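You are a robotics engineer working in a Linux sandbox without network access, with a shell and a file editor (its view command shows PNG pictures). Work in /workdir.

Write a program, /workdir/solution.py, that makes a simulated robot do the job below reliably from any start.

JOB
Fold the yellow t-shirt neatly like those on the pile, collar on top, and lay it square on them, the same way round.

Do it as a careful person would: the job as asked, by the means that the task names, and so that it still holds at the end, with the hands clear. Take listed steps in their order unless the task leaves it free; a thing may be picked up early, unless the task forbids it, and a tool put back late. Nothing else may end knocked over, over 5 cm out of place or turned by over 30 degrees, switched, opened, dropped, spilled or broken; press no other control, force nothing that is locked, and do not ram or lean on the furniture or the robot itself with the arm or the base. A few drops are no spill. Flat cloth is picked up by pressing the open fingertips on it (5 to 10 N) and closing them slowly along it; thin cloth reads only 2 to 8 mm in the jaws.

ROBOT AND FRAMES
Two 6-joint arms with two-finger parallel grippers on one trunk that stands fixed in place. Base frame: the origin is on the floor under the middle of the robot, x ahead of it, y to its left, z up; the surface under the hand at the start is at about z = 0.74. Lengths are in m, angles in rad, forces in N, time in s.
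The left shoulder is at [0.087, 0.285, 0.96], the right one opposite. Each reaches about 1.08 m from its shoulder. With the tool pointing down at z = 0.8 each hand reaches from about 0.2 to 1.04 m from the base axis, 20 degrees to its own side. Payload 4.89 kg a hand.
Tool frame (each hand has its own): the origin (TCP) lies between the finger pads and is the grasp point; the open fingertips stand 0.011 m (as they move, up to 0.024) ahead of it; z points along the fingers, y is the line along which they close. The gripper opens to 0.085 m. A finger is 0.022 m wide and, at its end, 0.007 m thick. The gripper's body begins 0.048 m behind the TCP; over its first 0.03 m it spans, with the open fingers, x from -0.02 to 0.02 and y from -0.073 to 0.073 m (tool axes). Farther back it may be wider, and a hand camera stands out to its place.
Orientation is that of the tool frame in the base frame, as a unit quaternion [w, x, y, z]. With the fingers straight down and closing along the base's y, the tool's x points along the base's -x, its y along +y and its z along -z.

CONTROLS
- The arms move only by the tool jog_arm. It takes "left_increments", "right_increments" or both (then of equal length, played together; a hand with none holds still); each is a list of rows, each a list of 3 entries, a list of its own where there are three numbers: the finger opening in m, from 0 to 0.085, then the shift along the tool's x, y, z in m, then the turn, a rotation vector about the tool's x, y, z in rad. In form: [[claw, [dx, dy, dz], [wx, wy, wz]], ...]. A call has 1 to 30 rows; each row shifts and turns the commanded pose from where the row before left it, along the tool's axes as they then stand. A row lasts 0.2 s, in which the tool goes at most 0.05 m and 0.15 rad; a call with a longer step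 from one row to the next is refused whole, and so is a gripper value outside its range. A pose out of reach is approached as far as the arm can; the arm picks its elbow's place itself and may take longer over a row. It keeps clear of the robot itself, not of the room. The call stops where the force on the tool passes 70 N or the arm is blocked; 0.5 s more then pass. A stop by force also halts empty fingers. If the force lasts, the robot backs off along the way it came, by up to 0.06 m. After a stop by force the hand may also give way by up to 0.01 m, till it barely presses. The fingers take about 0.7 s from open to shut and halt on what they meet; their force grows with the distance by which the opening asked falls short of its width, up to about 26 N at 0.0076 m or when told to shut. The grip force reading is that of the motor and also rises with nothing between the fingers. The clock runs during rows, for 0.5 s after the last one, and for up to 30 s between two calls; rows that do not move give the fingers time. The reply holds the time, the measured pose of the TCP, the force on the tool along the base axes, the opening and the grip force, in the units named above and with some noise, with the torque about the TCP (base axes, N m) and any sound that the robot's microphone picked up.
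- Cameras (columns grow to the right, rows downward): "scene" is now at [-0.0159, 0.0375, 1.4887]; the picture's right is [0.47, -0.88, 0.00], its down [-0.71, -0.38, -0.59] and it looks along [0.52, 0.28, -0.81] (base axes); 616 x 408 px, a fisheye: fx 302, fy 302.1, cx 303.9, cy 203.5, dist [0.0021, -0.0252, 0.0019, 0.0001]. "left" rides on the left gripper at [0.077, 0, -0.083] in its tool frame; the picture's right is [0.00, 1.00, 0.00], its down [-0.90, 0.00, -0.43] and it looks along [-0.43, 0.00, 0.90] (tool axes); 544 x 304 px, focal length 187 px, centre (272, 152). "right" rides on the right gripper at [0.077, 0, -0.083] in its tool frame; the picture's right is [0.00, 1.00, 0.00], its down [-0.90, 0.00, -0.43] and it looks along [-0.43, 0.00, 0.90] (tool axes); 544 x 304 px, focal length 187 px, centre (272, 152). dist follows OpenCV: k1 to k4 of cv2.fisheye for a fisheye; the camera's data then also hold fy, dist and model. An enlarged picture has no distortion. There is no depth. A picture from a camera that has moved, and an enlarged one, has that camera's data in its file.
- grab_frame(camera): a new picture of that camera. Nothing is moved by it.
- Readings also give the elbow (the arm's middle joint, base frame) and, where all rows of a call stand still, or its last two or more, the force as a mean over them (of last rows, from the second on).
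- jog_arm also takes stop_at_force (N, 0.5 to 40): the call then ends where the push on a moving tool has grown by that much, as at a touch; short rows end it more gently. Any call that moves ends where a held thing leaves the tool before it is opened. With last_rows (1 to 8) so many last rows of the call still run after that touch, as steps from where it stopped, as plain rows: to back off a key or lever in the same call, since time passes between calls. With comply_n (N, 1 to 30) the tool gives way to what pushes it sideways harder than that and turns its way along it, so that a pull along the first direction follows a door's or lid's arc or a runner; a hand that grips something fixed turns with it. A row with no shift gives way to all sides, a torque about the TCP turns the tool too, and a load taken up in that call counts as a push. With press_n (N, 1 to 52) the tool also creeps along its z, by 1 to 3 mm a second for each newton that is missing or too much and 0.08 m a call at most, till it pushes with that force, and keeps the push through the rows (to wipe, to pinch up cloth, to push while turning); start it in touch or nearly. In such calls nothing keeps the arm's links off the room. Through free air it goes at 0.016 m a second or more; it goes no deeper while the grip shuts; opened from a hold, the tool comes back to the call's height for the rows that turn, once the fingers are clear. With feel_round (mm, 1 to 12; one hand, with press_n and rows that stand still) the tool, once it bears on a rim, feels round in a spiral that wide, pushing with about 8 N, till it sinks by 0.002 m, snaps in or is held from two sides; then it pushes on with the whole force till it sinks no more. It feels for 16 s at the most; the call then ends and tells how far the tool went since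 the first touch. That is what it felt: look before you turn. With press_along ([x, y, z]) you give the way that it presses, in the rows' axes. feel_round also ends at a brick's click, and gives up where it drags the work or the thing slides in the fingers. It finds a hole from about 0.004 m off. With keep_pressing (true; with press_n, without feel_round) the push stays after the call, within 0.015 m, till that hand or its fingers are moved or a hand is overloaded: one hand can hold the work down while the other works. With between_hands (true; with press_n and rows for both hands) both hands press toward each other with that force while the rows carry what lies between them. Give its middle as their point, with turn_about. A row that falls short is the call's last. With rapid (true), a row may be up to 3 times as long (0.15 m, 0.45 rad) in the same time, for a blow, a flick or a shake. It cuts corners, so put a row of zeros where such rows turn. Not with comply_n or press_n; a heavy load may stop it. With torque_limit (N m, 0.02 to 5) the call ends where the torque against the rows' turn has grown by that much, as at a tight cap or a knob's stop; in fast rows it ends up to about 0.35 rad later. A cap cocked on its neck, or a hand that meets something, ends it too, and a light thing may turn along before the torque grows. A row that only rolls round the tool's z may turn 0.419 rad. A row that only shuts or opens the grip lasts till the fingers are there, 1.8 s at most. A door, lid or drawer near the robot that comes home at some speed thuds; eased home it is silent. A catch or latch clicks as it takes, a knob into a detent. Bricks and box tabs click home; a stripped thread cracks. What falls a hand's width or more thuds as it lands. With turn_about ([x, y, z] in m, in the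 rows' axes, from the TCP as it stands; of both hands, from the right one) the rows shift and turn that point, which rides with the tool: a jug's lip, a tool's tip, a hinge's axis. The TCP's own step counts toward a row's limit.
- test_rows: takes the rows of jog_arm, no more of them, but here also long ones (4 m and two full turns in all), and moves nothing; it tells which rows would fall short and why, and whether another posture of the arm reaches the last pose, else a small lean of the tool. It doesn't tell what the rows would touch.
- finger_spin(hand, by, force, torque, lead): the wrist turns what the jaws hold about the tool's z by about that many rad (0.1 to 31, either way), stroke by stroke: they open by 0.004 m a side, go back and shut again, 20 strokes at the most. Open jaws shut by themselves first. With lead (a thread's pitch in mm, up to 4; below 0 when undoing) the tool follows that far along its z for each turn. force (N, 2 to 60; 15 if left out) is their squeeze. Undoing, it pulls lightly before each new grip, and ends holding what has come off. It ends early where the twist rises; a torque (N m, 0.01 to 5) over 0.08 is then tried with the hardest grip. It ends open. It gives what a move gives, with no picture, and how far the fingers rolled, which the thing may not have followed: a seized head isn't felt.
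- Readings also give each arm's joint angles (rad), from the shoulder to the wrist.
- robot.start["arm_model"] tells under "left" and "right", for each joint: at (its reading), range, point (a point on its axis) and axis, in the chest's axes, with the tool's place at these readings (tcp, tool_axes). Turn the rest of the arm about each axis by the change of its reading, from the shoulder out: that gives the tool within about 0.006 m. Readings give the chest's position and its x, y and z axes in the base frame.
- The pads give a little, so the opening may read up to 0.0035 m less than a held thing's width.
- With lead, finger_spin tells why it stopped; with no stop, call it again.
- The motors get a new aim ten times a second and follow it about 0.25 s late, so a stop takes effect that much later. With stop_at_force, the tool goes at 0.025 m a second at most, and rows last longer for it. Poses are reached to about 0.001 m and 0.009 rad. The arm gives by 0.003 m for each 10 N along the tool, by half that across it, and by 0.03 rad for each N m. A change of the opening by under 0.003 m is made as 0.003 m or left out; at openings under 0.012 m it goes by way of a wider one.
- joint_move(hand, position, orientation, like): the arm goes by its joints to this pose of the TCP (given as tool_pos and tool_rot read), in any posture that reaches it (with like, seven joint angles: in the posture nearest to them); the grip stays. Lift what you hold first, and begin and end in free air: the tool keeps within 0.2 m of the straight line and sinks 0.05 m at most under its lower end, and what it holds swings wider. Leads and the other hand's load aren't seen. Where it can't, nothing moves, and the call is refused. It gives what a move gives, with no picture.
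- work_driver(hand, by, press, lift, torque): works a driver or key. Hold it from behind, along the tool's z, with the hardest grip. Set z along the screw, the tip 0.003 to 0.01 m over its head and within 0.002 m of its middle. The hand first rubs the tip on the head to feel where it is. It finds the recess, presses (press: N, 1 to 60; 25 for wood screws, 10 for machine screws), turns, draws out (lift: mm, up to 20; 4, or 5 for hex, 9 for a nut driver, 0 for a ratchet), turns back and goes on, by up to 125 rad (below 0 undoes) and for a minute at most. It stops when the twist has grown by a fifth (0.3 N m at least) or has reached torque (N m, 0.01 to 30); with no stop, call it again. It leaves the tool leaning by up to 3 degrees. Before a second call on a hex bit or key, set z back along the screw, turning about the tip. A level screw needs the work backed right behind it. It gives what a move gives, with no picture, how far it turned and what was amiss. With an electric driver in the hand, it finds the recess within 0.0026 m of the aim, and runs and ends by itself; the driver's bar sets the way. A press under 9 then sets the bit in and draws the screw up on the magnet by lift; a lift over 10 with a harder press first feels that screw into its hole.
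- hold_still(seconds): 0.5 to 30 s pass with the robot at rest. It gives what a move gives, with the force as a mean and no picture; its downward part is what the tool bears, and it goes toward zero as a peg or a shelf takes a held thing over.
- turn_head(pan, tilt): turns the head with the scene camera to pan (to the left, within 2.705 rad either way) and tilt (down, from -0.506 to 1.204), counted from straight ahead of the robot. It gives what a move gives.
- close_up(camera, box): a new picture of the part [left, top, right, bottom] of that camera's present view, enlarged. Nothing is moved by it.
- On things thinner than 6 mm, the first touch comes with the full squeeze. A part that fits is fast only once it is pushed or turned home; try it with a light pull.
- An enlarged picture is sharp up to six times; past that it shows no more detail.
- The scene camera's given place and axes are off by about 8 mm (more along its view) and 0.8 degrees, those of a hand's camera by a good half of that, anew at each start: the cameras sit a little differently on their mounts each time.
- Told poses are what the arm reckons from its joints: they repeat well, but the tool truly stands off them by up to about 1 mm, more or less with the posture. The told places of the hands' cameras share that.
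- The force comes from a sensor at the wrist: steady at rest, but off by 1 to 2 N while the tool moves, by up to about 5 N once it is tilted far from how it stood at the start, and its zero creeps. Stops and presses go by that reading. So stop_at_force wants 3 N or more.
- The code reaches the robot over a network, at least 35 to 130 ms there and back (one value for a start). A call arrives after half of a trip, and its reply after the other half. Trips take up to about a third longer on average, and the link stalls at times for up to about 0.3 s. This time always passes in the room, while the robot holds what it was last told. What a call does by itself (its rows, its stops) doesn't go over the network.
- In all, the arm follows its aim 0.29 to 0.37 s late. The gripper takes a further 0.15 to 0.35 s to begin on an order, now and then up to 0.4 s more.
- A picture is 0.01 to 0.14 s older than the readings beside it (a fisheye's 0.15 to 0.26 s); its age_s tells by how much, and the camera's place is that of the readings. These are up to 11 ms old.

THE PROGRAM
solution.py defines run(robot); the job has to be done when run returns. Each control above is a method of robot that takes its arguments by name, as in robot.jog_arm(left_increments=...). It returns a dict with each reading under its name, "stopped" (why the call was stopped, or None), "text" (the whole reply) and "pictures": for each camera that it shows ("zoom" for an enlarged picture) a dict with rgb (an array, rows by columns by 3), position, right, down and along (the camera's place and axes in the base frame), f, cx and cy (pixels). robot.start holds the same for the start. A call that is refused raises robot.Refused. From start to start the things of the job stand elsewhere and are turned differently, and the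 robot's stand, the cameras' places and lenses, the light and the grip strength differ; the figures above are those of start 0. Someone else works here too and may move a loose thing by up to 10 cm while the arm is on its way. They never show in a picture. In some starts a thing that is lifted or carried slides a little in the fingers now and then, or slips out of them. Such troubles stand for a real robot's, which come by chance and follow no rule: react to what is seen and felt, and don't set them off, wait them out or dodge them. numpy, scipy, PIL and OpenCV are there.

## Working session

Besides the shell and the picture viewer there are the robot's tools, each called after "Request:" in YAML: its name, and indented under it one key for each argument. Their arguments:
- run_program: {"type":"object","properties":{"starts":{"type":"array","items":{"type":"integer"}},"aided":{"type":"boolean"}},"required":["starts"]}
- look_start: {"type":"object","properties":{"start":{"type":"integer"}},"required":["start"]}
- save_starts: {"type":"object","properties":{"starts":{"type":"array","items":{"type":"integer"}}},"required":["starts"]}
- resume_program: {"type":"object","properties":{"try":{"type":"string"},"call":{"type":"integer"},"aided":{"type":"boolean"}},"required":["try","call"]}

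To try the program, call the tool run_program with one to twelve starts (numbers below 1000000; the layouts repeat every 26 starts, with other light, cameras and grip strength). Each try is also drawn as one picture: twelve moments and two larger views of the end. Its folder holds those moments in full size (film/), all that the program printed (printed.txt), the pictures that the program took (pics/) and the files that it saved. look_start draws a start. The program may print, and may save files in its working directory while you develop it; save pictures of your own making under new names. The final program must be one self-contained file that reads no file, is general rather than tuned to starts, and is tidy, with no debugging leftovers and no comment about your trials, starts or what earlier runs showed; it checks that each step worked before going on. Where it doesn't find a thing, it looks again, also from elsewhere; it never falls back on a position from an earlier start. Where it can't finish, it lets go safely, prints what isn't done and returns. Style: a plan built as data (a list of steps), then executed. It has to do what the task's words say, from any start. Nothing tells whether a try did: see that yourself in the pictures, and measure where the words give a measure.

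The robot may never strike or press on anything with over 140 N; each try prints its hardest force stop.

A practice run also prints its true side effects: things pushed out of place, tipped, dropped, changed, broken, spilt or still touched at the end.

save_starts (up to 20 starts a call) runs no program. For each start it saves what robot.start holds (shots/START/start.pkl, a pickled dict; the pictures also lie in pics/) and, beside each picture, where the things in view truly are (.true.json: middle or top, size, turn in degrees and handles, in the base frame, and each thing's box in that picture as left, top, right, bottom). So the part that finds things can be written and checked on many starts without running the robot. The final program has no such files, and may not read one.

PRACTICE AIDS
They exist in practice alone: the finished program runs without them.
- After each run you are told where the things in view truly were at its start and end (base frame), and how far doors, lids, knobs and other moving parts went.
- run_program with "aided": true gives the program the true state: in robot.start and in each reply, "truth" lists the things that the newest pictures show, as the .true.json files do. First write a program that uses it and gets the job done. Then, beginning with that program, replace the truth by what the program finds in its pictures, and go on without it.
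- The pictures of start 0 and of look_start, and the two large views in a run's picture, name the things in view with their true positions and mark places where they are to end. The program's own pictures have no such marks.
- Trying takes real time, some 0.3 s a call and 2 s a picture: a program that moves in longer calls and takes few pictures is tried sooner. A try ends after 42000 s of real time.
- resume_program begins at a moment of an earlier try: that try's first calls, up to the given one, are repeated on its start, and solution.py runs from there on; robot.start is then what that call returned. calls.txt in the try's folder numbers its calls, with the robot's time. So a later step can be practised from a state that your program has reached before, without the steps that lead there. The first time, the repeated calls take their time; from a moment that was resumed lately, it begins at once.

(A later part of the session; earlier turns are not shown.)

View /workdir/dev/v.png

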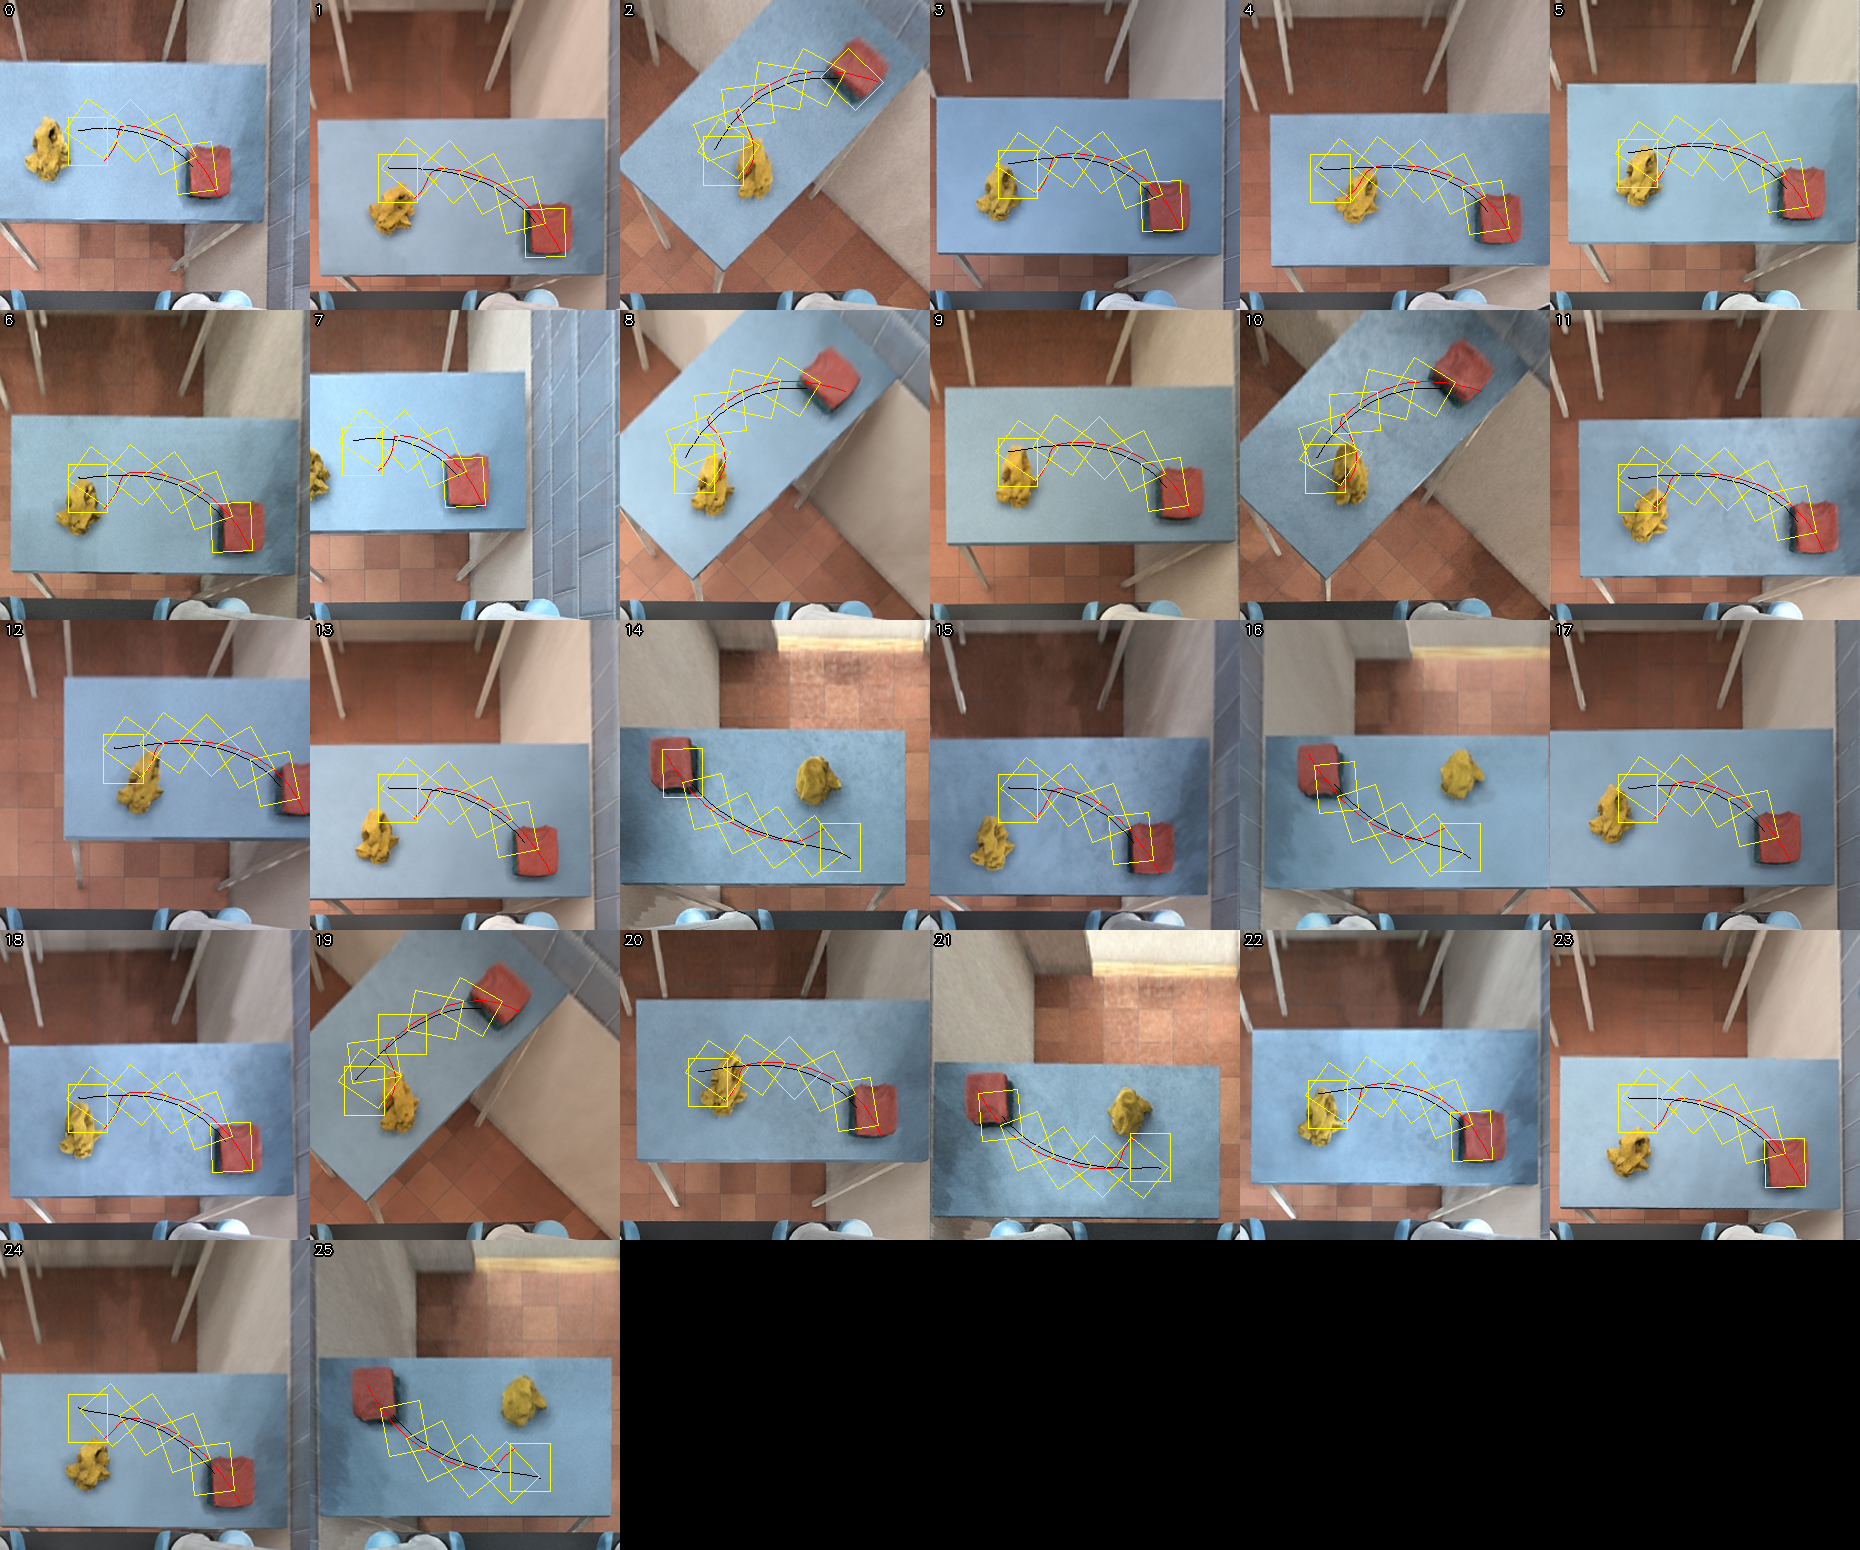

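```bash
cd /workdir; ls; wc -l src/*.py; cat build.sh; cat src/a_motion.py
```

```text
build.sh
dev
log.txt
pics
runs
shots
solution.py
src
start0
  287 src/a_motion.py
  153 src/b_vision.py
  213 src/c_shirt.py
  149 src/d_tracks.py
  381 src/e_job.py
 1183 total
#!/bin/bash
# build.sh            -> the clean program
# build.sh dev [x.py] -> with the development tail (and an experiment)
cd /workdir
cat src/[a-e]_*.py > solution.py
if [ "$1" = dev ]; then cat dev/tail.py >> solution.py; [ -n "$2" ] && cat "$2" >> solution.py; fi
python3 -c "exec(open('solution.py').read()); print('built', len(open('solution.py').readlines()))"
import itertools
from collections import namedtuple

import cv2
import numpy as np
from scipy.ndimage import gaussian_filter, gaussian_filter1d, map_coordinates, maximum_filter, maximum_filter1d
from scipy.spatial.transform import Rotation

TABLE_Z = 0.74
UP = np.array([0.0, 0.0, 1.0])
SIDE = {"left": 1, "right": -1}


class Trouble(Exception):
    """A step did not work."""


class Missed(Trouble):
    """The fingers got no hold, so the shirt lies as it did."""


def unit(v):
    return np.asarray(v, float) / max(np.linalg.norm(v), 1e-9)


def bearing(v):
    return np.arctan2(v[1], v[0])


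def along(angle):
    return np.array([np.cos(angle), np.sin(angle)])


def left_of(v):
    return np.array([-v[1], v[0]])


def wrap(angle):
    return (angle + np.pi) % (2 * np.pi) - np.pi


class Frame:
    """A place on the table with a direction; u runs along it and v to its left."""

    def __init__(self, origin, direction):
        self.origin, self.u = np.asarray(origin, float), unit(direction)
        self.v = left_of(self.u)

    def place(self, u, v=0.0):
        return self.origin + np.multiply.outer(u, self.u) + np.multiply.outer(v, self.v)

    def measure(self, places):
        return (places - self.origin) @ self.u, (places - self.origin) @ self.v


# ---------------------------------------------------------------- the arms
# A pose is [x, y, z, yaw, lean x, lean y, opening]: the place of the fingertips, the turn
# about the vertical, and the horizontal vector (rad) toward which the fingers lean.

FINGERTIP = 0.024
UPPER_ARM, FOREARM, WRIST_OFFSET, WRIST_LINK, HAND_LENGTH = 0.425, 0.392, 0.134, 0.1, 0.266
STRETCH, FOLD = 0.805, 0.17
ROLL_LIMIT = 2.95
FINGERS_DOWN = np.diag([-1.0, 1.0, -1.0])


def pose(xy, height, yaw, lean=(0, 0), opening=0.0):
    """Fingertips at xy and this high over the table."""
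    return np.array([xy[0], xy[1], TABLE_Z + height, yaw, lean[0], lean[1], opening])


def jaw_yaw(closing):
    """The yaw at which the fingers close along this direction."""
    return bearing(closing) - np.pi / 2


def swing(lean):
    return Rotation.from_rotvec([lean[1], -lean[0], 0]).as_matrix()


def tool_axes(p):
    c, s = np.cos(p[3]), np.sin(p[3])
    return swing(p[4:6]) @ np.array([[c, -s, 0], [s, c, 0], [0, 0, 1]]) @ FINGERS_DOWN


def arm_base(hand):
    return np.array([0.06, 0.42 * SIDE[hand], 0.96])


class Posture:
    """How an arm stands, elbow up, when its hand is at a pose."""

    def __init__(self, hand, p):
        self.hand, self.p, self.axes = hand, p, tool_axes(p)
        fingers = self.axes[:, 2]
        self.wrist = p[:3] - HAND_LENGTH * fingers
        d = self.wrist - arm_base(hand)
        out = np.sqrt(max(d[0] ** 2 + d[1] ** 2 - WRIST_OFFSET ** 2, 1e-6))
        self.heading = bearing(d) + SIDE[hand] * np.arctan2(WRIST_OFFSET, out)
        self.ahead = np.append(along(self.heading), 0)
        self.across = np.append(left_of(self.ahead), 0)
        self.link = unit(np.cross(fingers, self.across))
        self.span = np.array([out, d[2]]) - WRIST_LINK * np.array([self.link @ self.ahead, self.link[2]])
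        self.stretch = np.hypot(*self.span)
        self.strain = max(0, self.stretch - STRETCH, FOLD - self.stretch)
        back = -self.axes[:, 0]
        roll = np.arctan2(np.cross(back, self.link) @ fingers, self.link @ back)
        self.roll = p[3] - self.heading + wrap(roll - p[3] + self.heading)

    def spheres(self):
        """The arm as rows of centre and radius; the last two rows are the fingers."""
        inward = -SIDE[self.hand] * self.across
        d = np.clip(self.stretch, 0.05, UPPER_ARM + FOREARM - 1e-4)
        rise = bearing(self.span) + np.arccos((UPPER_ARM ** 2 + d ** 2 - FOREARM ** 2) / (2 * UPPER_ARM * d))
        base = arm_base(self.hand)
        elbow = base + UPPER_ARM * (np.cos(rise) * self.ahead + np.sin(rise) * UP)
        knuckle = self.wrist - WRIST_LINK * self.link
        x, y, z = self.axes.T
        tip, half = self.p[:3], 0.036 + 0.2 * self.p[6]
        links = [(base + 0.138 * inward, elbow + 0.138 * inward, 0.055, 8),
                 (elbow + 0.02 * inward, elbow + 0.15 * inward, 0.057, 4),
                 (elbow, knuckle - 0.127 * inward, 0.04, 10),
                 (knuckle - 0.147 * inward, knuckle, 0.042, 5),
                 (knuckle, self.wrist + 0.01 * self.link, 0.042, 4),
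                 (self.wrist - 0.02 * z, tip - 0.125 * z, 0.042, 6),
                 (tip - 0.12 * z + 0.06 * x, tip - 0.115 * z + 0.085 * x, 0.03, 2),
                 (tip - 0.14 * z - 0.04 * x, tip - 0.12 * z - 0.04 * x, 0.02, 2),
                 (tip - 0.08 * z - half * y, tip - 0.08 * z + half * y, 0.02, 4),
                 (tip - 0.02 * z - self.p[6] / 2 * y, tip - 0.02 * z + self.p[6] / 2 * y, 0.013, 2)]
        return np.vstack([np.column_stack([np.linspace(a, b, n), np.full(n, r)]) for a, b, r, n in links])


def within_reach(hand, p):
    """The pose with the least added lean that lets the arm reach it, its fingertips not below the table."""
    outward = unit(p[:2] - arm_base(hand)[:2]) * (-1 if Posture(hand, p).stretch < FOLD else 1)
    best, least = p, np.inf
    for extra in np.arange(0, 1.25, 0.04):
        q = p.copy()
        q[4:6] += extra * outward
        strain = Posture(hand, q).strain
        if strain < least:
            best, least = q, strain
        if strain == 0:
            break
    best[2] = max(best[2], TABLE_Z + 0.001 + abs(tool_axes(best)[2, :2]) @ [0.011, 0.014])
    return best


def gap_between(a, b):
    return (np.linalg.norm(a[:, None, :3] - b[None, :, :3], axis=2) - a[:, None, 3] - b[None, :, 3]).min()


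def fill_in(start, tracks, step):
    """Poses at even, short steps through the tracks (hand: poses), the hands keeping time."""
    rows = {hand: [start[hand]] for hand in tracks}
    for targets in zip(*tracks.values()):
        count = 1
        for hand, q in zip(tracks, targets):
            p = rows[hand][-1]
            turn = Rotation.from_matrix(tool_axes(p).T @ tool_axes(q)).magnitude()
            turn = max(turn, abs(q[3] - p[3]))
            count = max(count, (np.linalg.norm(q[:3] - p[:3]) + FINGERTIP * turn) / step, turn / 0.125)
        for hand, q in zip(tracks, targets):
            between = np.linspace(rows[hand][-1], q, int(np.ceil(count)) + 1)[1:]
            between[:, 6] = q[6]
            rows[hand].extend(between)
    return {hand: poses[1:] for hand, poses in rows.items()}


class Arms:
    """Moves the hands through poses, clear of each other and of the room."""

    def __init__(self, robot):
        self.robot = robot
        self.wall = None
        self.at = {}
        self.take_readings(robot.start)
        for hand in SIDE:
            self.at[hand][6] = min(self.width[hand], 0.085) if self.width[hand] > 0.015 else 0.0

    def take_readings(self, reply):
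        self.reply = reply
        self.width = {hand: reply[hand + "_grip_width"] for hand in SIDE}
        for hand in SIDE:
            w, x, y, z = reply[hand + "_tool_rot"]
            axes = Rotation.from_quat([x, y, z, w]).as_matrix()
            lean = unit(axes[:2, 2]) * np.arccos(np.clip(-axes[2, 2], -1, 1))
            yaw = bearing(-(swing(lean).T @ axes)[:, 0])
            opening = self.at[hand][6] if hand in self.at else 0.0
            p = np.r_[reply[hand + "_tool_pos"] + FINGERTIP * axes[:, 2], yaw, lean, opening]
            p[3] -= 2 * np.pi * np.round(Posture(hand, p).roll / (2 * np.pi))
            self.at[hand] = p

    def move(self, tracks, step=0.045):
        """Play the tracks (hand: poses); raise Trouble where the robot stops short."""
        tracks = {hand: [within_reach(hand, p) for p in poses] for hand, poses in tracks.items()}
        rows = fill_in(self.at, tracks, step)
        steps = {hand: self.increments(self.at[hand], poses) for hand, poses in rows.items()}
        for first in range(0, len(next(iter(rows.values()))), 30):
            part = {hand: poses[first:first + 30] for hand, poses in rows.items()}
            reply = self.robot.jog_arm(**{hand + "_increments": steps[hand][first:first + 30] for hand in part})
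            for hand, poses in part.items():
                self.at[hand][6] = poses[-1][6]
            self.take_readings(reply)
            if reply["stopped"]:
                raise Trouble(f"the move was stopped: {reply['stopped']}")
            for hand, poses in part.items():
                idle = poses[-1][6] > 0 and poses[-1][2] > TABLE_Z + 0.1
                if np.linalg.norm(self.at[hand][:3] - poses[-1][:3]) > (0.06 if idle else 0.015):
                    raise Trouble(f"the {hand} hand fell short")
                if abs(reply[hand + "_wrist_force"][2]) > 3:
                    self.at[hand] = poses[-1].copy()  # in touch the arm gives, but its aim stays

    @staticmethod
    def increments(start, poses):
        rows = []
        for p, q in zip([start] + poses, poses):
            a, b = tool_axes(p), tool_axes(q)
            shift = a.T @ (q[:3] - FINGERTIP * b[:, 2] - p[:3] + FINGERTIP * a[:, 2])
            rows.append([float(q[6]), shift.tolist(), Rotation.from_matrix(a.T @ b).as_rotvec().tolist()])
        return rows

    def fault(self, poses):
        """How far (m, roughly) these poses of both hands are from being safe and reachable."""
        postures = [Posture(hand, p) for hand, p in poses.items()]
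        bodies = [posture.spheres() for posture in postures]
        total = max(0, 0.03 - gap_between(*bodies))
        for posture, body in zip(postures, bodies):
            total += posture.strain + 0.1 * max(0, abs(posture.roll) - ROLL_LIMIT)
            total += max(0, TABLE_Z + 0.003 - (body[:-2, 2] - body[:-2, 3]).min())
            if self.wall is not None:
                point, normal = self.wall
                total += max(0, ((body[12:, :2] - point) @ normal + body[12:, 3]).max())
        return total

    def rest_pose(self, hand):
        return pose([0.36, 0.31 * SIDE[hand]], 0.26, 0.0, opening=self.at[hand][6])

    def assign(self, tracks, hands=None):
        """Choose for each track the hand and the way round that suit it best."""
        choices = []
        for chosen in [hands] if hands else itertools.permutations(SIDE, len(tracks)):
            variants = []
            for hand, track in zip(chosen, tracks):
                reached = np.array([within_reach(hand, p) for p in track])
                rolls = [Posture(hand, p).roll for p in reached]
                turns = (max(rolls) + min(rolls)) / 2 / np.pi
                variants.append([reached - np.eye(7)[3] * np.pi * k for k in (np.floor(turns), np.floor(turns) + 1)])
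            for option in itertools.product(*variants):
                option = dict(zip(chosen, option))
                resting = {hand: self.rest_pose(hand) for hand in SIDE}
                fault = max(self.fault({**resting, **dict(zip(option, poses))}) for poses in zip(*option.values()))
                effort = sum(np.linalg.norm(poses[:, 4:6], axis=1).mean()
                             + 0.1 * abs(Posture(hand, poses[0]).roll)
                             + np.linalg.norm(poses[:, :2] - arm_base(hand)[:2], axis=1).mean()
                             for hand, poses in option.items())
                choices.append((100 * fault + effort, fault, option))
        _, fault, option = min(choices, key=lambda choice: choice[0])
        return option, fault

    def travel(self, goals, staying=()):
        """Go through free air to the goals; a hand without one goes to rest, unless it is staying."""
        rest = {hand: self.rest_pose(hand) for hand in SIDE if hand not in staying}
        goals = {hand: within_reach(hand, p) for hand, p in {**rest, **goals}.items()}
        singly = [[{hand: goals[hand]} for hand in order] for order in itertools.permutations(goals)]
        routes = [[goals]] + singly
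        routes += [[{hand: rest[hand]}] + route for hand in rest for route in routes]
        routes += [[{hand: rest[hand]} for hand in order] + route
                   for order in itertools.permutations(rest) for route in [[goals]] + singly]
        best, least = None, np.inf
        for route in routes:
            now, fault = dict(self.at), 0
            for leg in route:
                rows = fill_in(now, {hand: [p] for hand, p in leg.items()}, 0.045)
                for poses in zip(*rows.values()):
                    now.update(zip(rows, poses))
                    fault = max(fault, self.fault(now))
            if fault < least - 0.002:
                best, least = route, fault
            if least < 0.004:
                break
        if least > 0.025:
            raise Trouble("no clear way for the arms")
        for leg in best:
            leg = {hand: [p] for hand, p in leg.items() if np.abs(p - self.at[hand]).max() > 0.012}
            if leg:
                self.move(leg)
```

```bash
cd /workdir; cat src/e_job.py
```

```text
# ---------------------------------------------------------------- the job

class Job:
    """The steps of the job, and what they have found out."""

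    def __init__(self, robot):
        self.robot, self.arms = robot, Arms(robot)
        self.room = self.pile = self.shirt = self.pack = None
        self.work = None  # where the spread shirt is to lie: from its middle toward its collar
        self.frame = None  # of the shirt as it is being folded: from its near end toward its collar
        self.length = LENGTH
        self.mount = {hand: np.zeros(3) for hand in SIDE}
        self.doubted = False

    # looking

    def sight_cameras(self):
        """Find how each hand's camera sits on its mount, over another background if need be."""
        for hand, side in SIDE.items():
            for spot in ([0.5, 0.2 * side], [0.7, 0.1 * side], None):
                p, picture = self.arms.at[hand], self.robot.grab_frame(camera=hand)["pictures"][hand]
                axes = tool_axes(p)
                error = mount_error(picture, p[:3] - FINGERTIP * axes[:, 2], axes, self.arms.width[hand])
                if error is not None:
                    self.mount[hand] = error
                    break
                if spot:
                    self.arms.travel({hand: view_pose(hand, np.array(spot))})

    def hand_picture(self, hand, box):
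        picture = self.robot.close_up(camera=hand, box=box)["pictures"]["zoom"]
        return {**picture, "position": picture["position"] + self.mount[hand] @ camera_axes(picture)}

    def survey(self):
        """Find the table, the shirt and the pile with the head's camera."""
        self.arms.travel({hand: pose([0.62, 0.3 * side], 0.56, 0, (1.0, 0), 0.085) for hand, side in SIDE.items()})
        pictures = []
        for pan in (0.0, -0.7, 0.7):
            self.robot.turn_head(pan=pan, tilt=0.85)
            self.robot.hold_still(seconds=0.5)
            pictures.append(self.robot.grab_frame(camera="scene")["pictures"]["scene"])
            room = Room(pictures)
            if room.pile is None and self.pile:
                room.pile = self.pile.frame.origin
            if room.shirt is not None and room.pile is not None:
                self.room = room
                return
        raise Trouble("the shirt or the pile is not to be seen on the table")

    def picture_of(self, spot, height=0.0):
        hand = "left" if spot[1] > 0 else "right"
        self.arms.travel({hand: view_pose(hand, np.asarray(spot), height)})
        return self.hand_picture(hand, [122, 0, 422, 168])

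    def floor_at(self, place):
        """The height of what lies under the shirt at this place."""
        u, v = self.pile.frame.measure(place)
        return self.pile.top if abs(u) < self.pile.length / 2 + 0.02 and abs(v) < self.pile.width / 2 + 0.02 else 0.0

    def see_shirt(self, spots, thickness):
        """Look down at the spots, and beyond them where the shirt goes on."""
        centre = np.mean(spots, 0)
        floor = self.floor_at(centre)
        pictures = [self.picture_of(spot, floor) for spot in spots]
        for _ in range(4):
            view = Map(pictures, centre, 0.48, floor + thickness)
            cloth = view.yellow & self.room.map.at(self.room.table, view.xy)
            mask = largest_patch(cloth)
            if view.area(mask) < 0.006:
                break
            cut = view.xy[mask & view.grown(~view.seen, 0.012)]
            if not len(cut):
                return Shirt(view, mask)
            pictures.append(self.picture_of(cut[len(cut) // 2], floor))
        return None

    def look(self, spots, thickness=0.004):
        """See the shirt where it should be, or else search the table for it."""
        self.shirt = self.see_shirt(spots, thickness) if spots else None
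        if self.shirt is None:
            self.survey()
            self.shirt = self.see_shirt([self.room.shirt], thickness)
        if self.shirt is None:
            raise Trouble("the shirt is not in full view")
        return self.shirt

    def look_along(self, frame, thickness=0.004):
        return self.look([frame.place(0.09), frame.place(0.34)], thickness)

    def measure_pile(self):
        """Find the pile's place, size, height and collar end from close by."""
        if self.pile:
            try:
                near = self.pile.frame.origin
                self.pile = Pile([self.picture_of(near, self.pile.top)], near, self.pile.top)
            except Trouble:
                self.survey()
                self.pile = None
        if not self.pile:
            near = self.room.pile
            aside = near + 0.16 * unit([0, -near[1]])
            self.pile = Pile([self.picture_of(spot, 0.04) for spot in (aside, near)], near)
        frame = self.pile.frame
        direction = [-1 if frame.u[0] > 0 else 1, 0]  # the last fold turns the collar about
        self.work = self.work or Frame(self.room.work_place(direction), direction)
        away = frame.v * np.sign(frame.v @ (frame.origin - self.work.origin))
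        self.arms.wall = frame.origin + 0.22 * away, away

    # handling

    def check_unmoved(self, hand, place):
        """Make sure that the cloth under a hovering hand still lies as it was seen."""
        view = Map([self.hand_picture(hand, [122, 50, 422, 218])], place, 0.04, self.floor_at(place) + 0.004)
        known = view.yellow | view.blue
        changed = np.mean(view.yellow[known] != self.shirt.view.at(self.shirt.mask, view.xy)[known]) if known.any() else 0
        self.doubted = changed > 0.3 and not self.doubted
        if self.doubted:
            raise Missed("the shirt is not where it was seen")

    def choose(self, candidates):
        """The first of the candidates (tracks, hands) that the arms can follow, or else the nearest to that."""
        best, least = None, 0.015
        for tracks, hands in candidates:
            option, fault = self.arms.assign(tracks, hands) if tracks else (None, np.inf)
            if fault < least:
                best, least = option, fault
            if fault < 0.002:
                break
        return best

    def take_hold(self, option):
        """Follow the tracks (hand: poses) till the fingers are shut on cloth; tell what remains of them."""
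        if option is None:
            raise Trouble("the arms cannot do that there")
        arms = self.arms
        hand, poses = next(iter(option.items()))
        shut = next(index for index, p in enumerate(poses) if p[6] == 0)
        arms.travel({hand: poses[0] for hand, poses in option.items()})
        self.check_unmoved(hand, poses[shut][:2])
        arms.move({hand: poses[1:shut + 1] for hand, poses in option.items()})
        if min(arms.width[hand] for hand in option) < 0.001:
            raise Missed("the fingers closed on nothing")
        return {hand: poses[shut + 1:] for hand, poses in option.items()}

    def perform(self, option):
        self.arms.move(self.take_hold(option))

    def tauten(self, tracks, most):
        """Part the hands at their tracks' first poses till the cloth between them is just taut; shift the tracks so."""
        arms = self.arms
        apart = unit(tracks["left"][0][:2] - tracks["right"][0][:2])

        def parted(by):
            return {hand: poses + np.r_[by / 2 * SIDE[hand] * apart, np.zeros(5)] for hand, poses in tracks.items()}

        widening = 0.0
        while True:
            tension = np.subtract(arms.reply["right_wrist_force"], arms.reply["left_wrist_force"])[:2] @ apart / 2
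            if tension > 2.5 or widening >= most:
                return parted(widening - max(tension - 3, 0) / 400)
            widening += 0.012
            arms.move({hand: poses[:1] for hand, poses in parted(widening).items()})

    def let_go(self):
        """Set down whatever is held, open both hands and raise them."""
        arms = self.arms
        for stage in ("lower", "open", "rise"):
            tracks = {}
            for hand, p in arms.at.items():
                q, floor = p.copy(), TABLE_Z + (self.floor_at(p[:2]) if self.pile else 0)
                if stage == "lower" and p[6] == 0 and arms.width[hand] > 0.001:
                    q[2] = min(p[2], floor + 0.09)
                elif stage == "open":
                    q[6] = max(p[6], 0.03)
                elif stage == "rise":
                    q[2] = max(p[2], floor + 0.18)
                if np.any(q != p):
                    tracks[hand] = [q]
            try:
                if tracks:
                    arms.move(tracks)
            except (Trouble, self.robot.Refused) as trouble:
                print(f"While letting go: {trouble}.")

    # spreading

    def drag_by_flap(self, attempt, let_go_at):
        """Draw the shirt out by one of its flaps, another way at each attempt; tell where it now lies."""
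        flaps = self.shirt.flaps()[:4]
        twist, which = DRAGS[attempt % len(DRAGS)] if let_go_at is not None else DRAGS[0]
        if let_go_at is not None:
            flaps.sort(key=lambda flap: np.linalg.norm(flap[0] - let_go_at), reverse=which == "trailing")
        if twist is None:
            twist = 0.9 if self.shirt.disc.any() else np.pi
        line = Frame(self.work.origin - [0.17, 0], [1, 0])
        turns = [wrap(bearing(line.u) - bearing(outward) + twist) for _, outward in flaps]
        self.perform(self.choose((drag_out(tip, outward, self.floor_at(tip), line, turn, height), None)
                                 for (tip, outward), least_turn in zip(flaps, turns) for height in (0.57, 0.52, 0.47)
                                 for turn in (least_turn, least_turn - 2 * np.pi * np.sign(least_turn))))
        return line

    def lay(self, grips, outward, face_up, slack):
        """Draw the shirt out face down by two grips, as near the work place as the arms can; tell where it now lies."""
        spreads = (0.2, 0.35) if np.linalg.norm(grips[1].place - grips[-1].place) < 0.19 else (0, 0.2)
        for swerve in (0, 0.5, -0.5, 1.0, -1.0, 1.5, -1.5, 1.9, -1.9):
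            direction = along(bearing(self.work.u) + swerve)
            target = Frame(self.work.origin - LENGTH / 2 * direction, direction)
            option = self.choose((lay_out(grips, outward, -1 if face_up else 1, target, spread), None) for spread in spreads)
            if option:
                tracks = self.take_hold(option)
                self.arms.move({hand: poses[:4] for hand, poses in tracks.items()})
                tracks = self.tauten({hand: poses[3:] for hand, poses in tracks.items()}, slack)
                self.arms.move({hand: poses[1:] for hand, poses in tracks.items()})
                return target
        return None

    def lay_by_neck(self, collar, attempt):
        """Lay the shirt by both sides of its neck; at a second attempt, keep off the side where its bulk lies."""
        bulky = 1 if collar.frame.measure(self.shirt.middle)[1] > 0 else -1
        runs = {bulky: -0.025, -bulky: 0.07} if attempt == 1 else dict.fromkeys((1, -1), 0.03)
        grips = {side: Grip(*self.shirt.edge_pinch(collar.ends[side] + side * round(run / SPACING), 0.012), abs(run) / 2)
                 for side, run in runs.items()}
        return self.lay(grips, collar.frame.u, collar.face_up, 0.04)

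    def fit_to_fold(self, spread, tolerance):
        in_place = spread.frame.u @ self.work.u > 0.95 and np.linalg.norm(self.shirt.middle - self.work.origin) < 0.09
        return in_place and not self.shirt.disc.any() and spread.flaw() < tolerance

    def spread_out(self):
        """Draw the shirt out by a flap, by its neck and by its shoulders till it lies flat and face down."""
        spots = None if self.shirt else [self.room.shirt]
        top = let_go_at = None  # where the last move should have left the top edge, or the dragged flap
        ways = []
        for _ in range(ROUNDS):
            collar = self.look(spots).collar(top and top.origin)
            top = collar.frame if collar else top
            spread = Spread(self.shirt, top) if top else None
            lately = list(itertools.takewhile(lambda way: way != "flap", ways[::-1]))
            lays = lately.count("shoulders")
            if collar and self.fit_to_fold(spread, 0.7 + 0.15 * lays):
                if min(spread.sleeve.values()) > HALF_WIDTH + 0.07 - 0.025 * lays:
                    self.frame, self.length = spread.frame, spread.length
                    return
            try:
                lies = None
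                if spread and spread.drawn_out and (collar or lays < 3) and lays < 6:
                    ways.append("shoulders")
                    lies = self.lay(spread.top_grips(), spread.frame.u, self.shirt.disc.any(), 0.07)
                elif collar and lately.count("neck") < 3:
                    ways.append("neck")
                    lies = self.lay_by_neck(collar, lately.count("neck"))
                if lies:
                    spots, top, let_go_at = [lies.place(0.09), lies.place(0.34)], Frame(lies.place(LENGTH), lies.u), None
                else:
                    ways.append("flap")
                    lies = self.drag_by_flap(ways.count("flap") - 1, let_go_at)
                    spots, top, let_go_at = [lies.place(0.09), lies.place(0.34)], None, lies.place(0.45)
            except Trouble as trouble:
                print(f"While spreading the shirt: {trouble}.")
                self.let_go()
                if not isinstance(trouble, Missed):
                    spots = top = let_go_at = None
        raise Trouble("the shirt would not lie flat")

    # folding

    def fold_in(self, side, stations):
        """Fold one side over the back, holding its edge at these stations along the shirt."""
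        frame, half = self.frame, self.pile.width / 2 + 0.009
        edges = self.shirt.extent(frame, side, stations)
        tracks = [fold_over(frame.place(u, side * edge), -side * frame.v, edge - half) for u, edge in zip(stations, edges)]
        self.perform(self.choose([(tracks, None)]))

    def fold_side(self, side):
        self.fold_in(side, [0.03, self.length - 0.095])

    def check_side(self, side):
        """See that the folded side is straight, tuck in what sticks out, and set the frame by it."""
        half = self.pile.width / 2 + 0.003
        stations = np.arange(0.015, self.length - 0.03, 0.01)
        for tucks in range(3):
            shirt, frame = self.look_along(self.frame, 0.007), self.frame
            slope, offset = shirt.side_edge(frame, side, stations)
            if abs(slope) > 0.12 or abs(side * (offset + slope * self.length / 2) - half) > 0.025:
                raise Trouble("the side is not folded where it should be")
            excess = shirt.extent(frame, side, stations) - side * (offset + slope * stations)
            if excess.min() < -0.022:
                raise Trouble("the folded side is crooked")
            if excess.max() < 0.014:
                if side == 1:
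                    self.frame = Frame(frame.place(0, offset - half), frame.u + slope * frame.v)
                return
            if tucks < 2:
                self.fold_in(side, [stations[np.argmax(excess)]])
        raise Trouble("something sticks out of the folded side")

    def check_strip(self):
        """Set the frame on the middle line of the strip that both side folds have left."""
        stations = np.arange(0.04, self.length - 0.05, 0.01)
        (slope, left), (other_slope, right) = (self.shirt.side_edge(self.frame, side, stations) for side in (1, -1))
        width = left - right + (slope - other_slope) * self.length / 2
        axis = Frame(self.frame.place(0, (left + right) / 2), self.frame.u + (slope + other_slope) / 2 * self.frame.v)
        across = Frame(axis.origin, axis.v)
        hem = -np.median(self.shirt.extent(across, 1, [-0.06, -0.05, 0.05, 0.06]))
        self.frame, self.length = Frame(axis.place(hem), axis.u), axis.measure(self.shirt.cells)[0].max() - hem
        if abs(width - self.pile.width) > 0.022 or abs(slope - other_slope) > 0.1 or abs(self.length - LENGTH) > 0.035:
            raise Trouble("the folded sides leave no even strip")

    def fold_top(self):
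        strip = self.frame
        tops = {v: self.shirt.extent(Frame(strip.origin, strip.v), -1, [v])[0] for v in (0.068, -0.068)}
        self.perform(self.choose((fold_top_down(strip, self.length, tops, spread), None) for spread in (0.15, 0.25, 0.35)))

    def check_pack(self):
        """See that the shirt is now a rectangle of the pile's size."""
        self.pack = Pack(self.look([self.frame.place(self.length / 4)], 0.014), -self.frame.u)
        if self.pack.flaw(self.pile) > 1:
            raise Trouble("the folded shirt is not square and of the pile's size")

    # stacking

    def tow_to_pile(self):
        pack, pile = self.pack, self.pile
        hand = "left" if pile.frame.origin[1] > 0 else "right"
        side = np.sign(self.arms.wall[1] @ pile.frame.v)
        start, goal = (corner_grip(pack, middle, side) for middle in (pack.frame, pile.frame))
        path = best_tow_path(hand, start, goal, self.room, pile)
        self.perform(self.choose([(tow_onto_pile(hand, *path, pile), [hand])]))

    def check_stack(self):
        pile = self.pile
        pack = Pack(self.look([pile.frame.origin], 0.016), pile.frame.u)
        print("Offset", np.array([*pile.frame.measure(pack.frame.origin), pack.frame.u @ pile.frame.v, pack.length, pack.width, pack.flaw(pile)]))

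    def clear_hands(self):
        self.arms.travel({})


ROUNDS, SETBACKS = 14, 4
# For each drag by one flap: the twist given to the hanging shirt, and which end of the last drag is taken.
DRAGS = [(-0.15, "trailing"), (None, "leading"), (1.5, "leading")]

Step = namedtuple("Step", "name action arguments", defaults=[()])
SPREAD = Step("spread the shirt flat and face down", Job.spread_out)
PLAN = [
    Step("sight the hands' cameras", Job.sight_cameras),
    Step("find the table, the shirt and the pile", Job.survey),
    Step("measure the pile", Job.measure_pile),
    SPREAD,
    Step("fold the left side in", Job.fold_side, (1,)),
    Step("check the left fold", Job.check_side, (1,)),
    Step("fold the right side in", Job.fold_side, (-1,)),
    Step("check the right fold", Job.check_side, (-1,)),
    Step("check the strip", Job.check_strip),
    Step("fold the collar down to the hem", Job.fold_top),
    Step("look at the pile again", Job.measure_pile),
    Step("check the folded shirt", Job.check_pack),
    Step("draw it onto the pile", Job.tow_to_pile),
    Step("check that it lies square on the pile", Job.check_stack),
    Step("take the hands clear", Job.clear_hands),
]


def run(robot):
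    job, index, setbacks = Job(robot), 0, 0
    while index < len(PLAN):
        step = PLAN[index]
        try:
            step.action(job, *step.arguments)
            index += 1
        except (Trouble, robot.Refused) as trouble:
            print(f"Could not {step.name}: {trouble}.")
            job.let_go()
            setbacks += 1
            if setbacks > SETBACKS:
                print("Not done: " + "; ".join(step.name for step in PLAN[index:]) + ".")
                return
            index = index - 1 if isinstance(trouble, Missed) else 0 if job.pile is None else PLAN.index(SPREAD)
    print("Done: the folded shirt lies on the pile.")
```

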